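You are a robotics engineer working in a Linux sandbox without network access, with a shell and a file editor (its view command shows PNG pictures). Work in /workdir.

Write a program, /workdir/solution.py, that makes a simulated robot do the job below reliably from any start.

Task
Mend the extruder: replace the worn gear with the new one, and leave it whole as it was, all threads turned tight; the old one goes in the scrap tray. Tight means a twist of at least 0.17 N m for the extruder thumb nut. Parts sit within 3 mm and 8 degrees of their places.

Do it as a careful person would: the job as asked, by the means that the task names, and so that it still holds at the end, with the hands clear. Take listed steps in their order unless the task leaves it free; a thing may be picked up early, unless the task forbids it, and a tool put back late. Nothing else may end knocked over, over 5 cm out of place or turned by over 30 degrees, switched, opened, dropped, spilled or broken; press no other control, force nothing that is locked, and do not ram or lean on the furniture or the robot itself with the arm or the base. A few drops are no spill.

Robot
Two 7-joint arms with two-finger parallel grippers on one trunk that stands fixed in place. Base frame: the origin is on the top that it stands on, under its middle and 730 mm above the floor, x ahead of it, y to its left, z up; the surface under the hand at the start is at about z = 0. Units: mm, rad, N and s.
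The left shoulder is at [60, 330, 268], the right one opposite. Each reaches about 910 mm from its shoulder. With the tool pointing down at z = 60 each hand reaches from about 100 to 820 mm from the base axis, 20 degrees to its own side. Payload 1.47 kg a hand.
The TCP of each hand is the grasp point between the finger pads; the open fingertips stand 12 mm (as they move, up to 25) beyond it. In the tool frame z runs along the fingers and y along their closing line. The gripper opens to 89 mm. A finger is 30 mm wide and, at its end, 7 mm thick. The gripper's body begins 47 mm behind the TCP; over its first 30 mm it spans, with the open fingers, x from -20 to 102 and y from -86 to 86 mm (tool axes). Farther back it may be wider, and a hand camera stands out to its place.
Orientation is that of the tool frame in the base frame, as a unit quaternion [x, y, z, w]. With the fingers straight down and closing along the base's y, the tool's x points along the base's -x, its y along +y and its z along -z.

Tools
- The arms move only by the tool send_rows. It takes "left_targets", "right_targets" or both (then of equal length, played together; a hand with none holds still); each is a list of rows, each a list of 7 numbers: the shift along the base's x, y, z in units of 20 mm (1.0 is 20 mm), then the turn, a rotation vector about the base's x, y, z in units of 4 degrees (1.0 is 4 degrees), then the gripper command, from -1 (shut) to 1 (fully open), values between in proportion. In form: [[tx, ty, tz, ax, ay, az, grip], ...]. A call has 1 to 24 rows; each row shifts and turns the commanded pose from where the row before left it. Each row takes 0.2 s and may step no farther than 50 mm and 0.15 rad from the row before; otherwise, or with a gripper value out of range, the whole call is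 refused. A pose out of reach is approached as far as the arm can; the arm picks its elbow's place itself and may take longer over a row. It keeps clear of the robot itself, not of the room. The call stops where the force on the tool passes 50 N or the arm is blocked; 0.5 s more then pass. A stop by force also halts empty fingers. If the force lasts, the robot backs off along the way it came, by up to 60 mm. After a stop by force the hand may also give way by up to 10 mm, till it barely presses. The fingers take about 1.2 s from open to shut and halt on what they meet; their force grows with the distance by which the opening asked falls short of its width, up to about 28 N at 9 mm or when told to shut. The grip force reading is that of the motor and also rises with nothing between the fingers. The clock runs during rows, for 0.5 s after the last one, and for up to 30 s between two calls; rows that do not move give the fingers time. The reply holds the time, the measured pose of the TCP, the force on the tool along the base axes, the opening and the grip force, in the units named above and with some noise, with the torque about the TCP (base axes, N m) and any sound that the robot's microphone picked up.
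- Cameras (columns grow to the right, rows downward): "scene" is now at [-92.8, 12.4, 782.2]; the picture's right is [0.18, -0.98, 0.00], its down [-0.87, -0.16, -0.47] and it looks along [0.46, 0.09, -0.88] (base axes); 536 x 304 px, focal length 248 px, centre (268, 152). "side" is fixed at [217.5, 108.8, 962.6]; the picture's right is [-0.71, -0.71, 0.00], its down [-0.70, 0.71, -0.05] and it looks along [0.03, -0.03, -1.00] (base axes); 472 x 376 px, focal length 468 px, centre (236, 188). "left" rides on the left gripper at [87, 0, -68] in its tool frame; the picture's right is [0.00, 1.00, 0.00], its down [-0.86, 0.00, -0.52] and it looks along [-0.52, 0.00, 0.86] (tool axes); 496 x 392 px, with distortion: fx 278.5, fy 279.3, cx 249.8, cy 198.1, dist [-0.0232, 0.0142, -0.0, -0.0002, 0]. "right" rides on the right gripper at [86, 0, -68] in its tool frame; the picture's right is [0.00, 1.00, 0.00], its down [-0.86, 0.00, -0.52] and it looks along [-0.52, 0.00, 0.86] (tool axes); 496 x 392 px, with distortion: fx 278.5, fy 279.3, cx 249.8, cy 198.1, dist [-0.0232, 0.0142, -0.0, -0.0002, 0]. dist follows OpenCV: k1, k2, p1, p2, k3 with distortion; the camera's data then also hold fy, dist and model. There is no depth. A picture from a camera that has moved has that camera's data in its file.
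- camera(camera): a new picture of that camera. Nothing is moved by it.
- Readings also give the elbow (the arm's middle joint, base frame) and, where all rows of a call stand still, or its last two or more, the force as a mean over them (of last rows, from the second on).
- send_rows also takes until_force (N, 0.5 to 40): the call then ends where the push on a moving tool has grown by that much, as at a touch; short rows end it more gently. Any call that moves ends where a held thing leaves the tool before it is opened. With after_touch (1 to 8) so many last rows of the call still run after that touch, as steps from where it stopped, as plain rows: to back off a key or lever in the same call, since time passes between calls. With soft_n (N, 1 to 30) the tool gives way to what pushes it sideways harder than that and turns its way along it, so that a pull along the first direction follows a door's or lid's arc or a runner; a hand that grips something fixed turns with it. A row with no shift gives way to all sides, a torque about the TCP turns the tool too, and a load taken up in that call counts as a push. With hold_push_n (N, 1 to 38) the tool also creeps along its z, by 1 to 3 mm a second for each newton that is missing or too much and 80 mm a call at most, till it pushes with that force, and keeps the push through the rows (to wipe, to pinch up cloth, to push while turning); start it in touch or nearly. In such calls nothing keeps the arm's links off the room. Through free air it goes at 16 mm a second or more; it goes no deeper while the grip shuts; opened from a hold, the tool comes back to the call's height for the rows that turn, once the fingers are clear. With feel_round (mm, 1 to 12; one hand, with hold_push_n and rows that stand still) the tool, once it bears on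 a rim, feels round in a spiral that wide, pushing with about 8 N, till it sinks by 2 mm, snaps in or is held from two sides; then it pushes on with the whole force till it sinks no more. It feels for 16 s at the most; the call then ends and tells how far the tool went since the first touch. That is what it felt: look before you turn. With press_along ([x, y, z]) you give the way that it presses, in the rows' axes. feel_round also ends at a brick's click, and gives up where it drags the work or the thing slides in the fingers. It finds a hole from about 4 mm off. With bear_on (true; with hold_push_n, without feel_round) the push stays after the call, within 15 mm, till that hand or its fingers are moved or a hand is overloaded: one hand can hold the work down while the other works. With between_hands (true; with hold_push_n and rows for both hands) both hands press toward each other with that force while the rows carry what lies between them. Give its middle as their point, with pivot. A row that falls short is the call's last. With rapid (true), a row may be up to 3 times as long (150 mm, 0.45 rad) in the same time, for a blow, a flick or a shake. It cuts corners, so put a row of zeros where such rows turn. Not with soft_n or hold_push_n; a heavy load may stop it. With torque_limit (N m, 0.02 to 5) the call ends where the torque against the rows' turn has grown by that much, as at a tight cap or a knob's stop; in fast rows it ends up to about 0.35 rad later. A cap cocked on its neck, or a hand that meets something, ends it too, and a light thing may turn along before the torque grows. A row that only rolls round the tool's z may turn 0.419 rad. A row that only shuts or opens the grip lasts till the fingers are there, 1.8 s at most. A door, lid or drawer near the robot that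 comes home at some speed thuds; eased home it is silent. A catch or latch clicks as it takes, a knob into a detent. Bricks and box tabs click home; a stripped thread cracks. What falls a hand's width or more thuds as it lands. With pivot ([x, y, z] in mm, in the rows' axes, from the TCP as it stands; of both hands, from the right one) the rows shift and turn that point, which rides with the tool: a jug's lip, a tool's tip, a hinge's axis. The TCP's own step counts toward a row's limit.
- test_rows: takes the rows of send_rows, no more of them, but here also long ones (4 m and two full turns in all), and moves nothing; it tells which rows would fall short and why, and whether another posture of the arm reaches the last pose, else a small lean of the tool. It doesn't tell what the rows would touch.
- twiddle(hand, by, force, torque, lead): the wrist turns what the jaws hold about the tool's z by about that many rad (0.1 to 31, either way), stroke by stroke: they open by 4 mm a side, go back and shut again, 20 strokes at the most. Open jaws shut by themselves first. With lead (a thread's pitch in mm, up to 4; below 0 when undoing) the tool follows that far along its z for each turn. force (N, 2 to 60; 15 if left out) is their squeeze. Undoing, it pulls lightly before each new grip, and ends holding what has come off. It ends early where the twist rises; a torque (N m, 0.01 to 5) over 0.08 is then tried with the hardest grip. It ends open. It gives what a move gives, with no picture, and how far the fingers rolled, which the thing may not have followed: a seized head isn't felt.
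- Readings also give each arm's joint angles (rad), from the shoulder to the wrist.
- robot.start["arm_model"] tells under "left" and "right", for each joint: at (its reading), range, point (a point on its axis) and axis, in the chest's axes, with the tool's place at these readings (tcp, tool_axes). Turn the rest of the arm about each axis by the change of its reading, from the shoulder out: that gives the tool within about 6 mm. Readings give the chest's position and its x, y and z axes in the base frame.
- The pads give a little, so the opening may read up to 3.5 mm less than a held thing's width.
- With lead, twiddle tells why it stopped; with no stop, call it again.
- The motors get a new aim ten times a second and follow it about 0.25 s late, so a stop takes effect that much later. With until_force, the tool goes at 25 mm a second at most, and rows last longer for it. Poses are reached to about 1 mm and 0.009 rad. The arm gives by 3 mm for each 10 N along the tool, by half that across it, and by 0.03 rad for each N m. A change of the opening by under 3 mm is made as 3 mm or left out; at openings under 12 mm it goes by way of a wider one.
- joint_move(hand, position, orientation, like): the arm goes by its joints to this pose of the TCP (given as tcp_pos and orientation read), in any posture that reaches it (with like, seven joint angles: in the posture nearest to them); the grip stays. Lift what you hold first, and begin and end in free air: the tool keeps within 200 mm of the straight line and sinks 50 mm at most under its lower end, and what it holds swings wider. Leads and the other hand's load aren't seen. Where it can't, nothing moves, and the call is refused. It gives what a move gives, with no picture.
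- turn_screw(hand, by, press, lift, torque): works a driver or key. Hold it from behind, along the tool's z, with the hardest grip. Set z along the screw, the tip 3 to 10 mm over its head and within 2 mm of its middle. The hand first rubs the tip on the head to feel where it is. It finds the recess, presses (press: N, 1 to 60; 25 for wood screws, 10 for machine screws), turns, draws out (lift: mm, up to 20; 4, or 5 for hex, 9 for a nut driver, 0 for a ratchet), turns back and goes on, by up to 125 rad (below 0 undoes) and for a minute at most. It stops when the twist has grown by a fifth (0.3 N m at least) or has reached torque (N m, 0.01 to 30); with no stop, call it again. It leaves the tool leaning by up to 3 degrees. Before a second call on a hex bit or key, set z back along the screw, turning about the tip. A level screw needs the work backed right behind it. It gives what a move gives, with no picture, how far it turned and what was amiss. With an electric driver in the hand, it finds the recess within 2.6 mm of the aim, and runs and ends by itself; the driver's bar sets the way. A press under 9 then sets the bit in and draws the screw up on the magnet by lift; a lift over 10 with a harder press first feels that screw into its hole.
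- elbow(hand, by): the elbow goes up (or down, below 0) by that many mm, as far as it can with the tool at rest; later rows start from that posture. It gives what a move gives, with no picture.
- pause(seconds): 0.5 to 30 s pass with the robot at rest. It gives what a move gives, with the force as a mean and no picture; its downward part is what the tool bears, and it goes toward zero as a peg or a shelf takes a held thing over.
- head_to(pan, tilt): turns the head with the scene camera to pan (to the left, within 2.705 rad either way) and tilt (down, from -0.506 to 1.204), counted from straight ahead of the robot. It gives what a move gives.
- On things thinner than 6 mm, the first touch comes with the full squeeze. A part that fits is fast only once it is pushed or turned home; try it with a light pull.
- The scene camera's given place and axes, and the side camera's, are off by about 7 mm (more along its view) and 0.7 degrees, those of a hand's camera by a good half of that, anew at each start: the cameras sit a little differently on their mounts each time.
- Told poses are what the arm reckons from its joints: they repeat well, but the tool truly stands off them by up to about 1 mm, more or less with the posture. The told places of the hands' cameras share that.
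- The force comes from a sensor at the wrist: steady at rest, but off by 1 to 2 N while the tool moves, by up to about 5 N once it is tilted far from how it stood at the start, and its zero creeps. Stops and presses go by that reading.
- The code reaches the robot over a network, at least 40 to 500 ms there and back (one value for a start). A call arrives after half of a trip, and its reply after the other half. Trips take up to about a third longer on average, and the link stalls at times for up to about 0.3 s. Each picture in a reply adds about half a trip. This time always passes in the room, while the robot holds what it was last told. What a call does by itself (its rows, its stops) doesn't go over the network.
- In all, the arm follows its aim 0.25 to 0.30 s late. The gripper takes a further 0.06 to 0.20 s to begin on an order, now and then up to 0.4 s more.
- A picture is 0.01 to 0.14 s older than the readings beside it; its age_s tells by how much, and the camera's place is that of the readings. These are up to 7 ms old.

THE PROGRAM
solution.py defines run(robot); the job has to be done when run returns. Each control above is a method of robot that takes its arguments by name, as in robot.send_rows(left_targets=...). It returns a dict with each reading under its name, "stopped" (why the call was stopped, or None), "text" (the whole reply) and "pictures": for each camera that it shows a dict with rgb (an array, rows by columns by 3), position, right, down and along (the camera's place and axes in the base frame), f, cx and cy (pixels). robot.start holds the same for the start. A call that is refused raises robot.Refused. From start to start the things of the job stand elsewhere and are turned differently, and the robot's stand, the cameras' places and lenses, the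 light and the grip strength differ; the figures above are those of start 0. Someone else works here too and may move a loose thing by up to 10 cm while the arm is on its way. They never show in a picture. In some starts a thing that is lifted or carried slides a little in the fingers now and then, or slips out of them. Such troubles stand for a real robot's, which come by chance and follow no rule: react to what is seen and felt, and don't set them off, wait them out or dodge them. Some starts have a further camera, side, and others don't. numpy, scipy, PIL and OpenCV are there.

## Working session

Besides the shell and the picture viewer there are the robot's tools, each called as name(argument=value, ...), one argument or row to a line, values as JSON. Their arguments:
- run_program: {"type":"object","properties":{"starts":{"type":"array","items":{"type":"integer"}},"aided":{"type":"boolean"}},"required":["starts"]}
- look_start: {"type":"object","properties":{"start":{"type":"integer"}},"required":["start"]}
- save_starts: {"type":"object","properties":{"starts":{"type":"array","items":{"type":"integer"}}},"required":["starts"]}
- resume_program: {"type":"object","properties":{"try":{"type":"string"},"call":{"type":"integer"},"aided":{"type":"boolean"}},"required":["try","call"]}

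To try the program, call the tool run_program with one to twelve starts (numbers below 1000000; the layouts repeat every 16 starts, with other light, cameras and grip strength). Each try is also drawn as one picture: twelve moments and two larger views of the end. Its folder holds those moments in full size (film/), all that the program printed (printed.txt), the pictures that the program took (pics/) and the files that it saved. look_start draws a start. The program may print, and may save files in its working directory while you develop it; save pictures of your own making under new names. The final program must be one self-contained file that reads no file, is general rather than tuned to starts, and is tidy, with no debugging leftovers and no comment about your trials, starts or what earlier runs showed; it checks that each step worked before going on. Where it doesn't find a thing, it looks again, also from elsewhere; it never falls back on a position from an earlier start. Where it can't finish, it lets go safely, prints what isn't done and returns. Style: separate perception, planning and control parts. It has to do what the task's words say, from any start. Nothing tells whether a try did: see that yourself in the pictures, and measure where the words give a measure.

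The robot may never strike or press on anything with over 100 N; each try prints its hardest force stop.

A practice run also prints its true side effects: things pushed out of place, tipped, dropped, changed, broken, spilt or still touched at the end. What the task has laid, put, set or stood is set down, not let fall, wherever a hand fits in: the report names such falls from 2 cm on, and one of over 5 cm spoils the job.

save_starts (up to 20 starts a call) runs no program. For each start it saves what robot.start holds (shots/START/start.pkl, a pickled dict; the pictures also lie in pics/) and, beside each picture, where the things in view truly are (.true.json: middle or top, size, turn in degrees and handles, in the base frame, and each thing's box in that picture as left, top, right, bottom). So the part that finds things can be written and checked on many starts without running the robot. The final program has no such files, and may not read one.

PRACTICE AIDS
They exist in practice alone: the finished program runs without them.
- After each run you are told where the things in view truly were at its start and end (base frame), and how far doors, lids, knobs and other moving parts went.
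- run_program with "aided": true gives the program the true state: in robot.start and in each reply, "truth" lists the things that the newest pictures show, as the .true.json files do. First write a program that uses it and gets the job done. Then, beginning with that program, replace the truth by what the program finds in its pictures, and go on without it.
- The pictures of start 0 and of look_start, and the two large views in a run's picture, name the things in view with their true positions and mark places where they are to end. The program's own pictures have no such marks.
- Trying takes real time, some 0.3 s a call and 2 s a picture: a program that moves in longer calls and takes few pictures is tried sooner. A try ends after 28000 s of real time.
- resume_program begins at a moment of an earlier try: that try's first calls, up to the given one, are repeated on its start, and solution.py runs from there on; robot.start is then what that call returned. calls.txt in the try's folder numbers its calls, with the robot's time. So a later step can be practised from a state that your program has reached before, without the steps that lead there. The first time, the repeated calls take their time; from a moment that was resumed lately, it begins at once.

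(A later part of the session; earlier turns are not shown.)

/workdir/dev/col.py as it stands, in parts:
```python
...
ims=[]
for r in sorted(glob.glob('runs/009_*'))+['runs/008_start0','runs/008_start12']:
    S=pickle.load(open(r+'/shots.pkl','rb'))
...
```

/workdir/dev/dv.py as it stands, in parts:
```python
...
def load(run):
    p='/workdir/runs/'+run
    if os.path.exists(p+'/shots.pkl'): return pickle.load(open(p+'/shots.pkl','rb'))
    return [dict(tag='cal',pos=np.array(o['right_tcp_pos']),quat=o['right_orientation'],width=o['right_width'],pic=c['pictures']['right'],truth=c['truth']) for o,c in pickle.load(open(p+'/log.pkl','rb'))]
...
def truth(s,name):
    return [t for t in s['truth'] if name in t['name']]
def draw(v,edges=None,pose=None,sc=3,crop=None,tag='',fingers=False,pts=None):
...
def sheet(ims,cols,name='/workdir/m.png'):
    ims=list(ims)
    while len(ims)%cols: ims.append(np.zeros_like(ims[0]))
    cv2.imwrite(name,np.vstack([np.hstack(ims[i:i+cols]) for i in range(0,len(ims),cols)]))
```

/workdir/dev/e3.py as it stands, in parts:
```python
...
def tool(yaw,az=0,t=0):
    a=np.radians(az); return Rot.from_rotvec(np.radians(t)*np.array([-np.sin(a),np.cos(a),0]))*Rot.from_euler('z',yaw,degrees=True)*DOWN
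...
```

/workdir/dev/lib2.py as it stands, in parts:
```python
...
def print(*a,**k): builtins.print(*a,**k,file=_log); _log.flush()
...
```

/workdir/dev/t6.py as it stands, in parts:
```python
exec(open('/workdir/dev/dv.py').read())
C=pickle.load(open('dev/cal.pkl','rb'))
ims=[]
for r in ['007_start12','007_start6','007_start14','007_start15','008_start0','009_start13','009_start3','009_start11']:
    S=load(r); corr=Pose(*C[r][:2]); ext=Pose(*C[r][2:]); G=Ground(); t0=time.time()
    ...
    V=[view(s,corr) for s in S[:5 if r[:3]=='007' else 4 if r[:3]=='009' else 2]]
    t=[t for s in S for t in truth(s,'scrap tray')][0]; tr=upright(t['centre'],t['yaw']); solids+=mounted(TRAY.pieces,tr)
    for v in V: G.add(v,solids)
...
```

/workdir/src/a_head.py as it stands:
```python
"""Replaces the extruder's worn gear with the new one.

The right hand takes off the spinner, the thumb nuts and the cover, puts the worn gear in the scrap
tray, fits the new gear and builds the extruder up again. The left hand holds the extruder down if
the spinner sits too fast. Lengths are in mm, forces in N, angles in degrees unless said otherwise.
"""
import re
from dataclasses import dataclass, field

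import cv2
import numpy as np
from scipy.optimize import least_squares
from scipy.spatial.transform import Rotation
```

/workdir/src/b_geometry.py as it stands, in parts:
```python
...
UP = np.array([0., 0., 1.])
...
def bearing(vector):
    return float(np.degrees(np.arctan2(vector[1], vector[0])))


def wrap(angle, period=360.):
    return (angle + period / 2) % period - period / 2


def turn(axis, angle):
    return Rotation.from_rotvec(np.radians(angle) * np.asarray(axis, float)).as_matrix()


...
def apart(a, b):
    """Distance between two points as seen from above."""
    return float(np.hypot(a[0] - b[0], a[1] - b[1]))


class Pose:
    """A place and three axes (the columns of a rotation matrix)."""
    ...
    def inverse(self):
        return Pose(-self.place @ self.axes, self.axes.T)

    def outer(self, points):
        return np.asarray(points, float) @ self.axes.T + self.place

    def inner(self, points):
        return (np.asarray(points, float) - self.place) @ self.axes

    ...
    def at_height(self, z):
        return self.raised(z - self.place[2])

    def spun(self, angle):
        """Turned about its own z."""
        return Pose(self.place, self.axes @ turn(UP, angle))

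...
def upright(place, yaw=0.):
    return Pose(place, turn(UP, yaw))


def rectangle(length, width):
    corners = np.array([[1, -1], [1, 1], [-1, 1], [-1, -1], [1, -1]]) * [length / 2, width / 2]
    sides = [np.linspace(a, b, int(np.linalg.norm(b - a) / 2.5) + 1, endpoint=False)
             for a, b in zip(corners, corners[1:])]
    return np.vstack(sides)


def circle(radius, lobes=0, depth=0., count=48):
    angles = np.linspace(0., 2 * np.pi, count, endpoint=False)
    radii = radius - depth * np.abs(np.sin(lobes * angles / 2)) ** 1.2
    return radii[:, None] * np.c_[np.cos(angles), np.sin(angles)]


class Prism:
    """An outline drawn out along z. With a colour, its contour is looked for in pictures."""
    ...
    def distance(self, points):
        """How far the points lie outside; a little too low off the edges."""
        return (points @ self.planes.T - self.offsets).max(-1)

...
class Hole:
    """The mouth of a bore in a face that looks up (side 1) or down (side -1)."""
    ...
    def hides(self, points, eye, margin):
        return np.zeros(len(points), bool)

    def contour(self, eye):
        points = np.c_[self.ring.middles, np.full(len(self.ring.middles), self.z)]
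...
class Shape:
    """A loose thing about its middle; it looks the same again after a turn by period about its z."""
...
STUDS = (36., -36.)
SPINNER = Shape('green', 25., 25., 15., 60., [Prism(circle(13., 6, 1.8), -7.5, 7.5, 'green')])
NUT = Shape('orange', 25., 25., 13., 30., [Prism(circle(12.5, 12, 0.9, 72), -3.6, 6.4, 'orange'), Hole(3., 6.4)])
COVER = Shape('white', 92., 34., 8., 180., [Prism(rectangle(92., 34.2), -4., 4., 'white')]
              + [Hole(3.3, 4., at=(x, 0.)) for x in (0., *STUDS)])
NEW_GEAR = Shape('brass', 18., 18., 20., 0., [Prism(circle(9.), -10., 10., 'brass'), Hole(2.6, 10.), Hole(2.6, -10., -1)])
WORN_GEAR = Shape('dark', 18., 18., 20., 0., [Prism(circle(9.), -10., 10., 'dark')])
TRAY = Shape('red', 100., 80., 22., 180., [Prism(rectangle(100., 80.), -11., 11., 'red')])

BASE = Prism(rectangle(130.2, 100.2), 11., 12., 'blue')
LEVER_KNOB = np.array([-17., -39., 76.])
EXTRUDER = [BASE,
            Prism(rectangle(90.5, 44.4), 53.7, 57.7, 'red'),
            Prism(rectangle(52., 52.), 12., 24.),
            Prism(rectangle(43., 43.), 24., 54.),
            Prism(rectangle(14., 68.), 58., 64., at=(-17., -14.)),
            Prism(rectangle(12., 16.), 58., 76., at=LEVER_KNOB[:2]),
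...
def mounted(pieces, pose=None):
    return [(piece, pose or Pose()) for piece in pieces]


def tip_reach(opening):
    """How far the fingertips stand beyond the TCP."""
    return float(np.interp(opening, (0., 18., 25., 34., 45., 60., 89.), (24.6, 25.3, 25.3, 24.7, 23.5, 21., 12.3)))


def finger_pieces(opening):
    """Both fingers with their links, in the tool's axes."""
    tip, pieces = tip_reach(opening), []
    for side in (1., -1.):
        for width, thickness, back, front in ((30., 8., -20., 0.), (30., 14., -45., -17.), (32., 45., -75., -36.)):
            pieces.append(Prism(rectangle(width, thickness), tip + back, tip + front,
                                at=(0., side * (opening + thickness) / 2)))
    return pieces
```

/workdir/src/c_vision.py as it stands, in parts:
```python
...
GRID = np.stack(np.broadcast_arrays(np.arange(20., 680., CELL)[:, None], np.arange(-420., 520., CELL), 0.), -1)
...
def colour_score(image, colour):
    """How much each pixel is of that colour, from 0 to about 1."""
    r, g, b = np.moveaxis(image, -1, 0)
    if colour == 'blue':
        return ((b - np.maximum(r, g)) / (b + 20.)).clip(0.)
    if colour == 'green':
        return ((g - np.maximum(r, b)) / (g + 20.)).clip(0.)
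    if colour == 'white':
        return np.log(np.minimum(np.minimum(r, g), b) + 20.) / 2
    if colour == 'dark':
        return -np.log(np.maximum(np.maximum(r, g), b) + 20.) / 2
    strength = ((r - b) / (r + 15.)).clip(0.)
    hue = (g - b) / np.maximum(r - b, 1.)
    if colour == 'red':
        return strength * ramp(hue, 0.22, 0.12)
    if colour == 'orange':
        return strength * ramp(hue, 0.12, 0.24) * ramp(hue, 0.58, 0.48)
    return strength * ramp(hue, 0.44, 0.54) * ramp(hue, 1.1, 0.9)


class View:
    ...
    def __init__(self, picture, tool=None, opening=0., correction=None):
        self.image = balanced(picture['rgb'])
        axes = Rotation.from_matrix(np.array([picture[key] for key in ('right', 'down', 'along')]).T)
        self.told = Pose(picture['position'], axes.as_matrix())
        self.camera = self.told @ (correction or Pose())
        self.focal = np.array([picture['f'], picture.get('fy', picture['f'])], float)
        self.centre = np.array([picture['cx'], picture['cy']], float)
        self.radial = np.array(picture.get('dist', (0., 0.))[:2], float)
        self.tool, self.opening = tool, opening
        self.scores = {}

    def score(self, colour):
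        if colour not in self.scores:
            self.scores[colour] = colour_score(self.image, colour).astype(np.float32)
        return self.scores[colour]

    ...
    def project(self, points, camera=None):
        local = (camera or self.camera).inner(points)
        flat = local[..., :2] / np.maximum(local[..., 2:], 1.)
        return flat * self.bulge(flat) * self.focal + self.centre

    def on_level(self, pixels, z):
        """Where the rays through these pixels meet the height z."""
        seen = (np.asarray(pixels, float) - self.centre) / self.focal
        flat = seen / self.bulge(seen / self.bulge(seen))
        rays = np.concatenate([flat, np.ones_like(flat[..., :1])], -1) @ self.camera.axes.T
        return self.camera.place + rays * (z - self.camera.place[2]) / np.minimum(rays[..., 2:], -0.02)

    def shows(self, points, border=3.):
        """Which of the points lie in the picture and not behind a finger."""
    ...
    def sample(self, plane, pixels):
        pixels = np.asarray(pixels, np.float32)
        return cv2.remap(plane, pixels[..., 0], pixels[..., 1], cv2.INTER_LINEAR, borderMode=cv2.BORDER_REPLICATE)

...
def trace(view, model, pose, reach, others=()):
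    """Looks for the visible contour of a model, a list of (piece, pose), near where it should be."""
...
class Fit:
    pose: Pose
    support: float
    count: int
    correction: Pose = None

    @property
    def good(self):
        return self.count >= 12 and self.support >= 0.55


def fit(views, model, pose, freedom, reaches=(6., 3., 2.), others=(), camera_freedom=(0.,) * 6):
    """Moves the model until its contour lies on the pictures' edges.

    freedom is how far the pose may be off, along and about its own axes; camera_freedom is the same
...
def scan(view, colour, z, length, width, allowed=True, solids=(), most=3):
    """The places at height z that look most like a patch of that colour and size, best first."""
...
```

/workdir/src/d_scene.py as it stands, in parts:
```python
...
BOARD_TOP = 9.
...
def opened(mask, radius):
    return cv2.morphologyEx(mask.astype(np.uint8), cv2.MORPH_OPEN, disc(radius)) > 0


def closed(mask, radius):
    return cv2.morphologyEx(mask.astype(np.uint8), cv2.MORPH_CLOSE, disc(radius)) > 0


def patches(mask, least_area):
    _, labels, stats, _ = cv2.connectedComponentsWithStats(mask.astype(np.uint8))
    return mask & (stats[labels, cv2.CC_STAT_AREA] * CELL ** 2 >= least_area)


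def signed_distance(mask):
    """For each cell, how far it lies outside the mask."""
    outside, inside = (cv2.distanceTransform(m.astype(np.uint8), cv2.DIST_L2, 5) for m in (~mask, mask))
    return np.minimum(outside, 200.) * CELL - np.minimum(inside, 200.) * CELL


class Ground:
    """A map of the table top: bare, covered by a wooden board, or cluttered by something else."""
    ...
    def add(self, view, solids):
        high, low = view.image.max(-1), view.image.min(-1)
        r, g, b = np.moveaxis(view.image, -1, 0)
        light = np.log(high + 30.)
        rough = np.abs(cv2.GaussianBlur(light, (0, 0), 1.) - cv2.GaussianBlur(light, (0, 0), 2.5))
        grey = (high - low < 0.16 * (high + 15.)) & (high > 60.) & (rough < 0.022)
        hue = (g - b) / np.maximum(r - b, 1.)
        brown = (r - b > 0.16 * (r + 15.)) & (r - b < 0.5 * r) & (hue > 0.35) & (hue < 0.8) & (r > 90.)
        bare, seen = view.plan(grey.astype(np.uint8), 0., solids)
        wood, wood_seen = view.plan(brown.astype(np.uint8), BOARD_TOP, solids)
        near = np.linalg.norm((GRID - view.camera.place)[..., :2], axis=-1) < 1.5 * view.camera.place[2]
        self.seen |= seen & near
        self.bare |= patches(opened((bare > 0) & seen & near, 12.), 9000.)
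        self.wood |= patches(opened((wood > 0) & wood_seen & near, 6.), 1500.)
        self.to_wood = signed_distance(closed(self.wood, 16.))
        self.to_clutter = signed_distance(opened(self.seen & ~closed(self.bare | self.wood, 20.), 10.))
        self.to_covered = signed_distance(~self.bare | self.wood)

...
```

View /workdir/m.png

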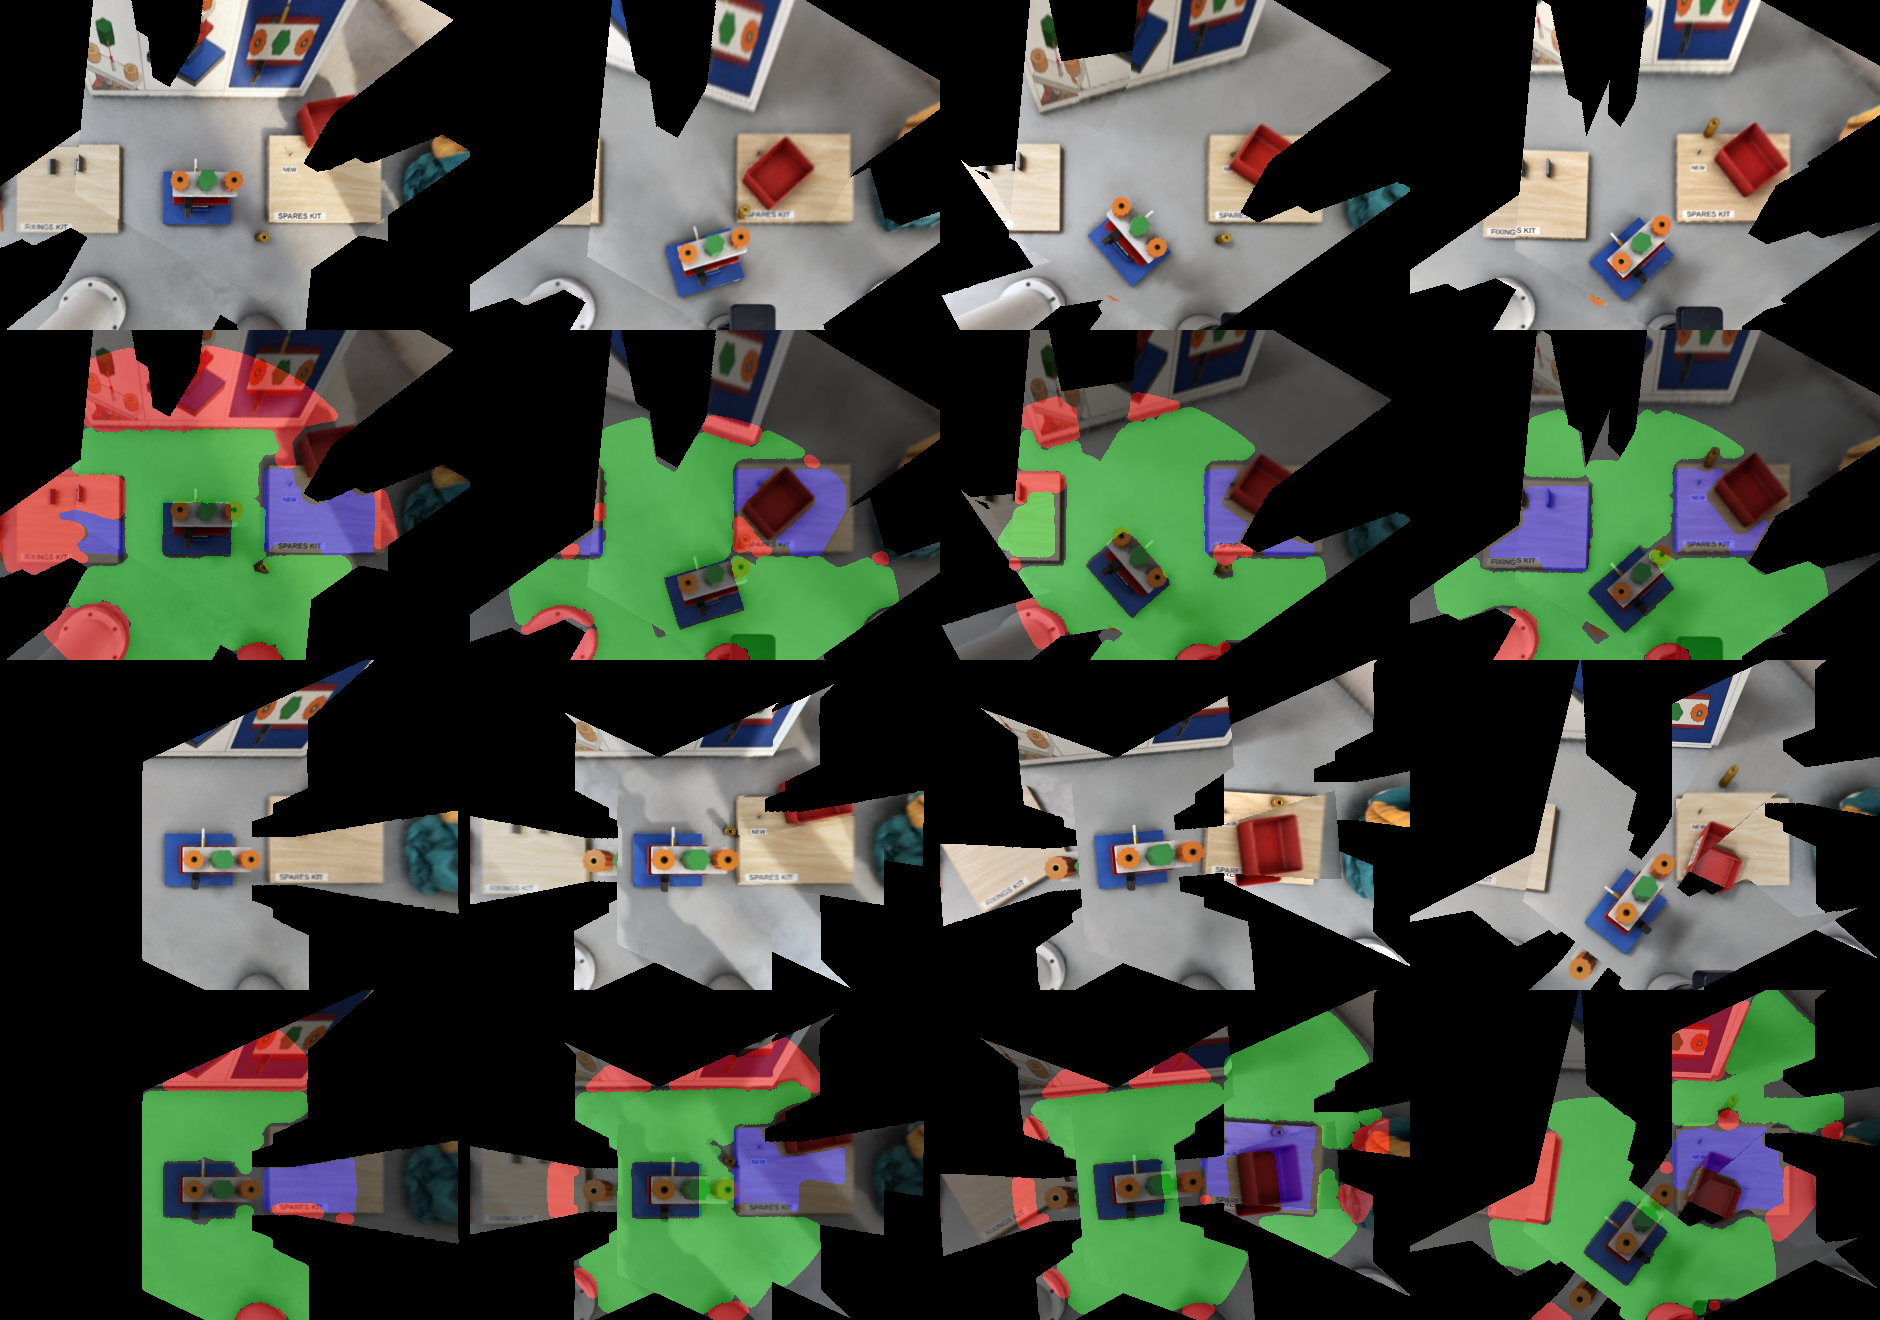

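```bash
cd /workdir; python3 - <<'E'
p='src/b_geometry.py'; s=open(p).read()
a=s.index("def finger_pieces")
s=s[:a]+'''def hand_pose(place, yaw, lean=0.):
    """Fingers down, camera opposite to the heading yaw; leaning towards that heading lifts the camera."""
    return Pose(place, turn(UP, yaw) @ turn((0., 1., 0.), 180. + lean))


def hand_yaw(tool):
    return bearing(tool.axes[:, 1]) - 90.


@lru_cache
def finger_pieces(opening):
    """Both fingers with their links, in the tool's axes."""
    tip = tip_reach(opening)
    steps = ((7.5, -18., 0.), (13., -45., -17.), (27., -60., -41.), (45., -75., -55.))
    return [Prism(rectangle(29., thickness), tip + back, tip + front, at=(0., side * (opening + thickness) / 2))
            for side in (1., -1.) for thickness, back, front in steps]


@lru_cache
def hand_pieces(opening):
    body = Prism(rectangle(44., min(opening + 100., 172.)), -77., -47.)
    camera = Prism(rectangle(104., 60.), -100., -47., at=(52., 0.))
    return [*finger_pieces(opening), body, camera, Prism(circle(50.), -260., -77.)]
'''
s=s.replace('''Prism(circle(13., 6, 1.8), -7.5, 7.5, 'green')])''','''Prism(circle(13., 6, 1.8), -7.5, 7.5, 'green'), Hole(2.6, -7.5, -1)])''')
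s=s.replace('''NUT = Shape('orange', 25., 25., 13., 30., [Prism(circle(12.5, 12, 0.9, 72), -3.6, 6.4, 'orange'), Hole(3., 6.4)])''',
'''NUT = Shape('orange', 25., 25., 13., 30.,
            [Prism(circle(12.5, 12, 0.9, 72), -3.6, 6.4, 'orange'), Hole(3., 6.4), Hole(3., -6.5, -1)])''')
s=s.replace('''NEW_GEAR = Shape('brass', 18., 18., 20., 0., [Prism(circle(9.), -10., 10., 'brass'), Hole(2.6, 10.), Hole(2.6, -10., -1)])
WORN_GEAR = Shape('dark', 18., 18., 20., 0., [Prism(circle(9.), -10., 10., 'dark')])
TRAY = Shape('red', 100., 80., 22., 180., [Prism(rectangle(100., 80.), -11., 11., 'red')])
''','''NEW_GEAR = Shape('brass', 18., 18., 20., 0.,
                 [Prism(circle(9.), -10., 10., 'brass'), Hole(2.6, 10.), Hole(2.6, -10., -1)])
WORN_GEAR = Shape('dark', 18., 18., 20., 0., [Prism(circle(9.), -10., 10., 'dark')])
TRAY = Shape('red', 100., 80., 22., 180., [Prism(rectangle(100., 80.), -11., 11., 'red')])
TRAY_FLOOR = -7.
TRAY_WALLS = [Prism(rectangle(100., 80.), -11., TRAY_FLOOR),
              *[Prism(rectangle(100., 3.), -11., 11., at=(0., y)) for y in (38.5, -38.5)],
              *[Prism(rectangle(3., 80.), -11., 11., at=(x, 0.)) for x in (48.5, -48.5)]]
''')
s=s.replace('''        return np.zeros(len(points), bool)

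''','''        return np.zeros(len(points), bool)

''')
open(p,'w').write(s)
p='src/a_head.py'; s=open(p).read()
s=s.replace("from dataclasses import dataclass, field\n","from dataclasses import dataclass\nfrom functools import lru_cache\n").replace("from scipy.optimize import least_squares\n","")
open(p,'w').write(s)
p='src/c_vision.py'; s=open(p).read()
s=s.replace('''    @property
    def good(self):
        return self.count >= 12 and self.support >= 0.55
''','''    @property
    def good(self):
        return self.count >= 12 and self.support >= 0.6

    @property
    def merit(self):
        return self.count * (2 * self.support - 1)
''').replace("self.tool, self.opening = tool, opening","self.tool, self.opening = tool, round(opening * 2) / 2")
s+='''

def teeth_side(views, pose):
    """Which half of a gear shows the stripes of its teeth: 1 for +z, -1 for -z, 0 if unclear."""
    angles = np.radians(np.arange(-50., 50.1))
    window = np.cos(1.8 * angles) ** 2
    waves = np.exp(1j * np.array([[20.], [22.], [24.]]) * angles) * window / window.sum()
    energy = {1: 1e-6, -1: 1e-6}
    for view in views:
        around = angles + np.radians(bearing(pose.inner(view.camera.place)))
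        for side in energy:
            heights = side * np.arange(2., 7.6, 0.5)[:, None]
            band = pose.outer(np.stack(np.broadcast_arrays(8.6 * np.cos(around), 8.6 * np.sin(around), heights), -1))
            if view.shows(band.reshape(-1, 3)).mean() < 0.98:
                return 0
            light = np.log(view.sample(view.image, view.project(band)).sum(-1) + 30.).mean(0)
            energy[side] += (np.abs(waves @ (light - np.polyval(np.polyfit(angles, light, 2), angles))) ** 2).mean()
    return int(energy[1] > 5 * energy[-1]) - int(energy[-1] > 5 * energy[1])
'''
open(p,'w').write(s)
p='src/d_scene.py'; s=open(p).read()
s=s.replace('''        grey = (high - low < 0.16 * (high + 15.)) & (high > 60.) & (rough < 0.022)
        hue = (g - b) / np.maximum(r - b, 1.)
        brown = (r - b > 0.16 * (r + 15.)) & (r - b < 0.5 * r) & (hue > 0.35) & (hue < 0.8) & (r > 90.)
''','''        hue = (g - b) / np.maximum(r - b, 1.)
        warm = r - b > np.interp(r, (190., 235.), (0.15, 0.06)) * (r + 15.)
        brown = warm & (r - b < 0.5 * r) & (hue > 0.3) & (hue < 0.9) & (r > 90.)
        grey = (high - low < 0.16 * (high + 15.)) & (high > 60.) & (rough < 0.022) & ~brown
''').replace("signed_distance(opened(self.seen & ~closed(self.bare | self.wood, 20.), 10.))","signed_distance(patches(opened(self.seen & ~closed(self.bare | self.wood, 20.), 10.), 4000.))")
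s+='''

SEATED, HELD, LOOSE = 'seated', 'held', 'loose'
FLIP = Pose(axes=turn((1., 0., 0.), 180.))


@dataclass(eq=False)
class Part:
    """seat is its place on the extruder, and tips the fingertips' height over its middle in a grasp.

    pose is in the tool's frame while it is held, and in the base frame while it lies loose.
    """
    name: str
    shape: Shape
    seat: Pose
    tips: float
    state: str = SEATED
    pose: Pose = None


class Scene:
    """What is known of the things on the table, kept up to date from views."""

    def __init__(self):
        self.extruder = self.tray = None
        self.correction = Pose()
        self.ground = Ground()
        self.spinner = Part('spinner', SPINNER, Pose((0., 0., 97.5)), -4.8)
        self.nuts = [Part(f'thumb nut {i + 1}', NUT, Pose((x, 0., 94.5)), -2.3) for i, x in enumerate(STUDS)]
        self.cover = Part('cover', COVER, Pose((0., 0., 84.)), -2.2)
        self.worn = Part('worn gear', WORN_GEAR, Pose((0., 0., 68.)), 1.)
        self.new = Part('new gear', NEW_GEAR, Pose((0., 0., 68.)), 1., LOOSE)
        self.parts = [self.spinner, *self.nuts, self.cover, self.worn, self.new]

    def pose_of(self, part, tool=None):
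        if part.state == SEATED:
            return self.extruder @ part.seat
        if part.state == HELD:
            return tool @ part.pose if tool is not None else None
        return part.pose

    def solids(self, tool=None, without=()):
        """The bodies of all that is known, as (piece, pose); what is held only if the tool is given."""
        found = [] if self.tray is None or TRAY in without else mounted(TRAY_WALLS, self.tray)
        if self.extruder is not None and EXTRUDER not in without:
            found += mounted(EXTRUDER, self.extruder)
        for part in self.parts:
            if part not in without and (part.state != SEATED or self.extruder is not None):
                pose = self.pose_of(part, tool)
                found += [] if pose is None else [(part.shape.pieces[0], pose)]
        return found

    def fit_extruder(self, view, guess, reaches):
        on_it = [(p.shape.pieces[0], p.seat) for p in self.parts if p.state == SEATED]
        others = [(piece, guess @ seat) for piece, seat in on_it]
        others += self.solids(view.tool, [EXTRUDER, *[p for p in self.parts if p.state == SEATED]])
        return fit([view], mounted(EXTRUDER), guess, (8., 8., 0., 0., 0., 5.), reaches, others)

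    def track_extruder(self, view):
        """Follows small shifts of the extruder; false if it isn't about where it was."""
        found = self.fit_extruder(view, self.extruder, (6., 3., 2.))
        if found.good and found.count >= 40:
            self.extruder = found.pose
        return found.good and found.count >= 40

    def find_extruder(self, view, near, radius):
        """Looks for the blue base, and tells its ends apart by the black lever."""
        for patch in scan(view, 'blue', BASE.top, 130., 100., within(near, radius)):
            guess = patch.at_height(0. if self.extruder is None else self.extruder.place[2])
            knobs = np.array([guess.spun(a).outer(LEVER_KNOB) for a in (0., 180.)])
            darkness = view.sample(view.score('dark'), view.project(knobs[None]))[0]
            found = self.fit_extruder(view, guess.spun(180. * darkness.argmax()), (10., 6., 4., 2.))
            if found.count >= 40 and found.support >= 0.5:
                self.extruder = found.pose
                return True
        return False

    def calibrate(self, views):
        """Finds the camera's true place on the hand, and the whole extruder, from views all around it."""
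        model = mounted(EXTRUDER)
        for part in (self.spinner, *self.nuts, self.cover):
            model += mounted(part.shape.pieces[:2 if part.shape is NUT else 1], part.seat)
        fits = []
        for guess in (self.extruder, self.extruder.spun(180.)):
            fits.append(fit(views, model, guess, (8., 8., 0.5, 0.2, 0.2, 4.), (12., 8., 5., 3., 2., 2.),
                            camera_freedom=(4., 4., 6., 0.5, 0.5, 0.5)))
            knob = fits[-1].pose.outer(LEVER_KNOB)[None, None]
            fits[-1] = np.mean([view.sample(view.score('dark'), view.project(knob)) for view in views]), fits[-1]
        found = max(fits, key=lambda pair: pair[0])[1]
        if found.support >= 0.7:
            self.extruder, self.correction = found.pose, found.correction
        for view in views:
            view.camera = view.told @ self.correction
        return found.support >= 0.7

    def find_tray(self, view, near, radius):
        others = self.solids(view.tool, [TRAY])
        for patch in scan(view, 'red', 24., TRAY.length, TRAY.width, within(near, radius), others):
            guess = patch.at_height(BOARD_TOP + TRAY.height / 2)
            found = fit([view], mounted(TRAY.pieces), guess, (6., 6., 2., 1., 1., 5.), (10., 6., 4., 3.), others)
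            if found.count >= 40 and found.support >= 0.45:
                self.tray = found.pose
                return True
        return False

    def fit_part(self, part, views, guess, freedom, reaches=(6., 3., 2.)):
        """Fits a part near the guess, trying other turns of its lobes if the first doesn't suit."""
        others, best = self.solids(views[0].tool, [part]), None
        others = [(piece, pose) for piece, pose in others if not wraps(piece, pose, guess)]
        lobed = 0. < part.shape.period < 180.
        for spin in np.arange(3 if lobed else 1) * part.shape.period / 3:
            found = fit(views, mounted(part.shape.pieces), guess.spun(spin),
                        (*freedom[:5], 8. if lobed else freedom[5] * bool(part.shape.period)), reaches, others)
            best = found if best is None or found.merit > best.merit else best
            if best.support > 0.9:
                break
        return best

    def check_loose(self, part, view):
        """Follows small shifts of a loose part; false if it isn't about where it was."""
        freedom = np.abs(part.pose.axes.T @ [[4., 0.], [0., 4.], [0., 0.]]).max(1)
        found = self.fit_part(part, [view], part.pose, (*freedom, *(4. * np.abs(part.pose.axes[2]))))
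        if found.good and found.support >= 0.7:
            part.pose = self.teeth_down(part, [view], found.pose)
        return found.good and found.support >= 0.7

    def teeth_down(self, part, views, pose):
        return pose @ FLIP if part.shape is NEW_GEAR and teeth_side(views, pose) > 0 else pose

    def sightings(self, part, view, near, radius, z=12.):
        """Patches of the part's colour that no other known thing accounts for."""
        shape = part.shape
        size = (shape.length, shape.width) if shape is COVER else (shape.width, shape.width)
        others = [(p.shape.pieces[0], self.pose_of(p, view.tool)) for p in self.parts
                  if p is not part and self.pose_of(p, view.tool) is not None]
        if shape.colour in ('dark', 'brass'):
            others += mounted(EXTRUDER[2:7], self.extruder)
        return scan(view, shape.colour, z, *size, within(near, radius), others)

    def identify(self, part, views, near):
        """Finds how a loose part lies near a place, from two views; false if it isn't there."""
        fits = []
        for patch in self.sightings(part, views[0], near, 45., near[2])[:2]:
            pixel = views[0].project(patch.place)
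            twins = [views[1].project(p.place) for p in self.sightings(part, views[1], near, 70., near[2])]
            pairs = [(views[0].on_level(pixel, z), views[1].on_level(twin, z))
                     for twin in twins for z in np.arange(3., 105., 1.5)]
            if not pairs or apart(*(pair := min(pairs, key=lambda pair: apart(*pair)))) > 12.:
                continue
            level = upright((pair[0] + pair[1]) / 2, patch.yaw)
            for axes, freedom in resting_ways(part.shape):
                fits.append(self.fit_part(part, views, level @ Pose(axes=axes), (4., 4., 4., *freedom), (8., 5., 3., 2.)))
        if not fits:
            return False
        best = max(fits, key=lambda found: found.merit)
        if best.support < 0.8:
            leaning = self.fit_part(part, views, best.pose, (4., 4., 4., 15., 15., 15.), (8., 6., 4., 3., 2.))
            best = leaning if leaning.support > best.support + 0.1 else best
        if best.good:
            part.pose = self.teeth_down(part, views, best.pose)
        return best.good

    def on_seat(self, part, view):
        """How far the part stands over its seat; None if the view doesn't show it there."""
        seat = self.extruder @ part.seat
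        found = self.fit_part(part, [view], seat, (0.3, 0.3, 3., 0., 0., 3.))
        return found if found.good else None


def within(place, radius):
    return np.linalg.norm(GRID[..., :2] - np.asarray(place)[:2], axis=-1) < radius


def wraps(piece, pose, part_pose):
    """Whether a piece is a stud or the shaft that passes through the part."""
    return piece.top > 90. and piece.bottom < 60. and piece.distance(pose.inner(part_pose.place)) < 0.


def resting_ways(shape):
    """The ways in which a part can lie on a level top, each with its freedom to turn."""
    ways = [(np.eye(3), (0., 0., 8.))]
    if shape in (NUT, SPINNER):
        ways.append((FLIP.axes, (0., 0., 8.)))
    if shape is not COVER:
        yaws = np.arange(0., 360. if shape in (NUT, SPINNER) else 180., 45.)
        ways += [(turn(UP, yaw) @ turn((0., 1., 0.), 90.), (20., 0., 0.)) for yaw in yaws]
    return ways
'''
open(p,'w').write(s)
E
cat > dev/t7.py <<'E'
exec(open('/workdir/dev/dv.py').read())
C=pickle.load(open('dev/cal.pkl','rb'))
ims=[]
for r in ['008_start0','008_start12']:
    S=load(r); sc=Scene(); sc.correction=Pose(*C[r][:2]); sc.extruder=Pose(*C[r][2:]); print(r)
    for i,s in enumerate(S):
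        v=view(s,sc.correction); line='%d %s:'%(i,s['tag']); tm=truth(s,'motor')
        held=None
        for p in sc.parts:
            T=truth(s,p.name.replace(' 1','').replace(' 2',''))
            if p.shape is NUT: T=sorted(T,key=lambda t:t['centre'][1])[sc.nuts.index(p):][:1]
            p.state,p.pose=LOOSE,None
            if not T: continue
            t=T[0]; pose=upright(t['centre'],t['yaw'])
            if np.linalg.norm(v.tool.inner(pose.place)-[0,0,22])<8 and abs(s['width']-p.shape.width)<2.5: p.state,p.pose,held=HELD,v.tool.inverse()@pose,p
            elif t['centre'][2]>60: p.state=SEATED
            else: p.pose=pose
        if tm and apart(s['pos'],tm[0]['centre'])<60:
            f=sc.fit_extruder(v,sc.extruder,(6,3,2)); ok=sc.track_extruder(v); line+=' ext %s %.1f sup %.2f n%d'%(f.pose.place[:2]-tm[0]['centre'][:2],f.pose.yaw-tm[0]['yaw'],f.support,f.count)
            for p in sc.parts:
                if p.state==SEATED and s['pos'][2]>140:
                    g=sc.fit_part(p,[v],sc.extruder@p.seat,(.3,.3,3,0,0,3)); line+=' %s %.1f/%.2f/%d'%(p.name[:1]+p.name[-1],(sc.extruder@p.seat).inner(g.pose.place)[2],g.support,g.count)
        if held:
            g0=v.tool@held.pose; g=sc.fit_part(held,[v],g0,(2,2,0,0,0,2)); h=sc.fit_part(held,[v],g.pose,(3,3,3,3,3,2))
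            line+=' HELD %s %.2f/%d free %s tilt %.1f'%(v.tool.inner(g.pose.place),g.support,g.count,v.tool.inner(h.pose.place),h.pose.tilt)
            ims.append(draw(v,trace(v,mounted(held.shape.pieces),g.pose,2),g.pose,2,(190,60,305,245),tag='%d'%i))
        if s['tag'] in('parked','gear'):
            for p in sc.parts:
                if p.state==LOOSE and p.pose is not None and apart(p.pose.place,s['pos'])<10:
                    g0=p.pose; g=sc.fit_part(p,[v],g0,(4,4,0,0,0,4)); line+=' loose %s %s %.2f/%d sight %s'%(p.name,g.pose.place-g0.place,g.support,g.count,[int(apart(q.place,g0.place)) for q in sc.sightings(p,v,g0.place,300)])
        if s['tag']=='tray':
            t=truth(s,'scrap tray')[0]; ok=sc.find_tray(v,s['pos'],150); line+=' tray %s %s'%(ok,ok and (sc.tray.place-t['centre'],round(wrap(sc.tray.yaw-t['yaw'],180),1)))
        print(line)
sheet(ims,8)
E
python3 dev/t7.py
```

```text
008_start0
0 ext: ext [ 0.52 -1.25] -0.1 sup 0.93 n232 sr -0.1/1.00/66 t1 0.0/1.00/108 t2 0.3/0.99/108 cr -0.4/1.00/97
1 ext: ext [ 0.45 -1.52] -0.1 sup 0.97 n199 sr -0.3/1.00/66 t1 -0.3/1.00/100 t2 -0.2/1.00/108 cr -0.9/1.00/100
2 held spinner: ext [ 0.72 -1.97] -0.3 sup 0.97 n178 t1 0.0/0.00/0 t2 -0.4/1.00/108 cr -1.2/0.93/92 HELD [-0.26  0.88 20.5 ] 1.00/47 free [-1.01  0.81 21.32] tilt 0.9
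3 parked: loose spinner [ 1.52 -0.08  0.  ] 1.00/66 sight [2, 202]
4 ext: ext [ 0.47 -1.9 ] -0.4 sup 0.98 n190 t1 -0.4/1.00/108 t2 -0.4/1.00/108 cr -1.0/0.95/124
5 held nut: ext [2.26 3.31] -0.0 sup 0.99 n153 t2 -0.2/0.76/67 cr -0.4/0.74/70 HELD [-2.01  1.24 24.7 ] 0.97/73 free [-2.7   1.26 25.48] tilt 0.7
6 parked: loose thumb nut 1 [ 0.71 -0.38  0.  ] 1.00/108 sight [2, 201, 224]
7 ext: ext [ 0.96 -1.63] -0.1 sup 0.97 n190 t2 -0.1/1.00/108 cr -0.7/0.96/132
8 held nut: ext [1.62 3.38] 0.0 sup 0.99 n131 cr -0.6/0.91/125 HELD [-3.9   1.14 25.31] 0.80/76 free [-4.31  1.2  25.68] tilt 1.0
9 parked: loose thumb nut 2 [ 0.79 -0.86  0.  ] 1.00/108 sight [2]
10 ext: ext [ 0.77 -1.31] 0.0 sup 0.93 n196 cr -0.6/0.96/132
11 grip cover: ext [ 0.92 -1.43] 0.0 sup 0.99 n143 HELD [-1.01  0.93 22.7 ] 0.73/113 free [-1.6   0.93 23.77] tilt 0.3
12 held cover: ext [ 0.99 -1.37] 0.0 sup 0.99 n174 wr 0.0/0.00/0 HELD [-0.39  0.73 22.2 ] 0.99/150 free [-1.36  0.73 23.52] tilt 0.3
13 parked: loose cover [ 0.6  -0.58  0.  ] 1.00/184 sight [4, 111, 36]
14 open: ext [ 0.73 -1.37] 0.1 sup 0.94 n227 wr -1.6/0.88/50
15 open: ext [ 0.87 -1.69] 0.1 sup 0.91 n175
16 held worn: ext [ 0.95 -1.91] 0.0 sup 0.97 n210 HELD [ 0.63  1.05 25.4 ] 0.91/35 free [-0.26  1.06 26.35] tilt 0.5
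17 tray: HELD [ 0.98  0.7  25.5 ] 0.94/35 free [ 0.25  0.77 26.24] tilt 0.4 tray True (array([ 1.83, -2.7 , -3.15]), -0.1)
18 parked: loose worn gear [ 1.43 -0.58  0.  ] 0.96/74 sight [11, 46, 178]
19 gear: loose new gear [ 1.12 -1.22  0.  ] 0.90/98 sight [6]
20 gear: loose new gear [ 1.08 -0.53  0.  ] 0.88/98 sight [2, 20]
21 held gear: ext [ 0.75 -1.9 ] 0.0 sup 0.97 n210 HELD [-1.55  0.47 26.1 ] 0.69/52 free [-2.94  0.7  27.23] tilt 2.0
22 gear touch: ext [ 1.1  -1.62] 0.0 sup 0.96 n169 HELD [-0.52  0.34 25.7 ] 0.57/37 free [-0.06  0.78 25.17] tilt 1.0
23 gear on: ext [ 0.67 -1.75] -0.0 sup 0.91 n223 nr -1.3/0.58/74
24 parked: loose cover [ 0.74 -0.74  0.  ] 1.00/184 sight [2, 30, 34]
25 held cover: ext [ 0.73 -1.7 ] 0.0 sup 0.98 n168 nr 0.0/0.00/0 HELD [-0.6   0.61 21.8 ] 0.97/151 free [-1.35  0.57 22.78] tilt 0.5
26 cover touch: ext [ 1.06 -1.36] 0.1 sup 0.99 n143 HELD [-0.38  1.16 21.8 ] 0.83/121 free [-0.99  1.07 22.68] tilt 0.3
27 cover on: ext [ 0.86 -1.42] -0.1 sup 0.99 n198 cr -0.7/0.94/141 nr 0.0/0.00/0
28 parked: loose thumb nut 1 [ 0.41 -0.64  0.  ] 1.00/108 sight [2, 203]
29 nut over stud: ext [2.7  2.56] -0.2 sup 0.99 n152 HELD [-3.15  1.27 22.9 ] 0.93/71 free [-3.73  1.31 23.54] tilt 0.7
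30 nut on: ext [3.04 0.51] -0.1 sup 0.99 n132 t1 -0.2/1.00/108 cr -0.9/0.92/119 nr 0.0/0.00/0
31 parked: loose thumb nut 2 [ 0.77 -0.98  0.  ] 1.00/108 sight [0]
32 nut over stud: ext [1.57 2.91] -0.2 sup 0.99 n128 HELD [-3.62  1.2  22.51] 0.97/75 free [-4.18  1.26 23.08] tilt 0.7
33 nut on: ext [2.68 0.37] -0.0 sup 0.99 n167 t1 -0.2/1.00/58 t2 -0.3/0.99/108 cr -0.3/0.96/72 nr 0.0/0.00/0
34 parked: loose spinner [ 1.15 -0.27  0.  ] 1.00/66 sight [2, 202]
35 held spinner: ext [ 0.01 -1.36] 0.0 sup 0.98 n179 t1 0.0/0.00/0 t2 0.0/0.99/108 cr -0.2/0.95/91 nr 0.0/0.00/0 HELD [-1.1   0.08 19.7 ] 1.00/37 free [-2.14  0.08 20.83] tilt 0.3
36 done: ext [ 0.77 -0.86] 0.0 sup 0.86 n232 sr 0.1/1.00/66 t1 0.1/1.00/108 t2 0.3/0.98/108 cr 0.3/1.00/96 nr 0.0/0.00/0
008_start12
0 ext: ext [ 1.75 -2.04] -0.2 sup 0.98 n232 sr 0.3/1.00/66 t1 0.4/0.99/108 t2 0.6/1.00/108 cr -0.7/0.94/97
1 ext: ext [ 1.63 -2.4 ] -0.3 sup 0.98 n199 sr -0.2/1.00/66 t1 -0.2/1.00/99 t2 -0.1/1.00/108 cr -0.9/0.92/100
2 held spinner: ext [ 2.44 -3.02] -0.3 sup 0.99 n180 t1 0.0/0.00/0 t2 -0.2/1.00/108 cr -1.2/0.92/92 HELD [-1.59  1.34 20.01] 1.00/47 free [-1.88  1.42 20.26] tilt 0.8
3 parked: loose spinner [ 2.54 -2.32  0.  ] 1.00/66 sight [3, 207]
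4 ext: ext [ 2.4 -2.9] -0.3 sup 0.98 n198 t1 -0.2/0.99/108 t2 -0.1/1.00/108 cr -0.8/0.92/124
5 held nut: ext [2.66 0.64] -0.3 sup 0.99 n154 t2 -0.2/0.64/59 cr -0.2/0.91/69 HELD [-0.82 -0.43 24.5 ] 0.92/75 free [-1.07 -0.45 24.77] tilt 0.5
6 parked: loose thumb nut 1 [ 1.85 -1.7   0.  ] 1.00/108 sight [211, 2]
7 ext: ext [ 2.56 -2.49] -0.2 sup 0.98 n198 t2 0.2/1.00/108 cr -0.6/0.96/132
8 held nut: ext [2.27 1.08] -0.3 sup 0.99 n129 cr -0.5/0.98/128 HELD [-2.14 -0.38 25.2 ] 0.84/77 free [-2.02 -0.35 25.03] tilt 1.4
9 parked: loose thumb nut 2 [ 1.84 -1.43  0.  ] 1.00/108 sight [1]
10 ext: ext [ 2.97 -2.53] -0.2 sup 0.86 n200 cr -0.4/0.96/132
11 grip cover: ext [ 2.52 -2.46] -0.3 sup 1.00 n139 HELD [-2.1   1.04 22.4 ] 0.67/112 free [-2.66  1.23 23.34] tilt 0.8
12 held cover: ext [ 2.67 -2.59] -0.2 sup 0.98 n174 wr 0.0/0.00/0 HELD [-2.55  1.07 22.9 ] 0.86/151 free [-2.84  1.15 23.24] tilt 1.1
13 parked: loose cover [ 2.93 -2.38  0.  ] 1.00/184 sight [2, 117, 32]
14 open: ext [ 2.81 -2.44] -0.2 sup 0.97 n218 wr -0.7/0.92/50
15 open: ext [ 2.44 -2.52] -0.2 sup 0.95 n168
16 held worn: ext [ 2.51 -2.54] -0.3 sup 0.99 n209 HELD [-2.13  2.03 25.89] 0.81/48 free [-2.31  2.03 26.  ] tilt 0.4
17 tray: HELD [-2.13  1.22 25.91] 0.81/36 free [-3.12  1.67 26.9 ] tilt 0.7 tray True (array([ 2.58, -4.17, -1.88]), 0.5)
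18 parked: loose worn gear [ 1.61 -1.48  0.  ] 0.74/74 sight [1, 49, 19]
19 gear: loose new gear [ 2.66 -1.39  0.  ] 0.99/98 sight [4]
20 gear:
21 held gear: ext [ 2.7  -2.62] -0.2 sup 0.98 n233
22 gear touch: ext [ 2.41 -2.6 ] -0.2 sup 0.97 n216
23 gear on: ext [ 2.59 -2.58] -0.2 sup 0.98 n235
24 parked: loose cover [ 3.12 -2.26  0.  ] 1.00/184 sight [4, 254, 232]
25 held cover: ext [ 2.64 -2.69] -0.2 sup 0.98 n173 HELD [-0.93  1.07 22.8 ] 0.87/151 free [-1.33  1.19 23.27] tilt 0.9
26 cover touch: ext [ 2.66 -2.46] -0.2 sup 0.96 n146 HELD [-0.92  1.31 22.  ] 0.75/101 free [-1.52  1.41 23.03] tilt 0.8
27 cover on: ext [ 2.49 -2.54] -0.3 sup 0.98 n199 cr -1.0/0.96/133
28 parked: loose thumb nut 1 [ 1.75 -1.85  0.  ] 1.00/108 sight [2, 211]
29 nut over stud: ext [3.56 0.33] -0.5 sup 0.96 n153 HELD [-1.04 -0.52 22.6 ] 0.99/73 free [-1.28 -0.56 22.84] tilt 0.2
30 nut on: ext [ 3.39 -0.38] -0.9 sup 1.00 n135 t1 -0.2/1.00/108 cr -0.9/0.92/118
31 parked: loose thumb nut 2 [ 1.7 -1.6  0. ] 1.00/108 sight [1]
32 nut over stud: ext [1.63 1.15] -0.9 sup 1.00 n136 HELD [-0.11 -0.52 22.7 ] 0.99/73 free [-0.66 -0.54 23.28] tilt 0.4
33 nut on: ext [ 3.18 -1.04] -0.4 sup 0.98 n168 t1 -0.2/1.00/61 t2 -0.2/0.99/108 cr -0.8/1.00/73
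34 parked: loose spinner [ 2.53 -2.02  0.  ] 1.00/66 sight [3, 205, 226]
35 held spinner: ext [ 2.02 -2.51] -0.3 sup 0.99 n178 t1 0.0/0.00/0 t2 0.1/0.99/108 cr -1.0/0.88/96 HELD [-1.93  1.31 20.2 ] 1.00/47 free [-2.31  1.34 20.55] tilt 0.8
36 done: ext [ 2.52 -2.51] -0.3 sup 0.96 n232 sr 0.1/1.00/66 t1 0.2/1.00/108 t2 0.2/0.96/108 cr -1.0/0.99/98
```

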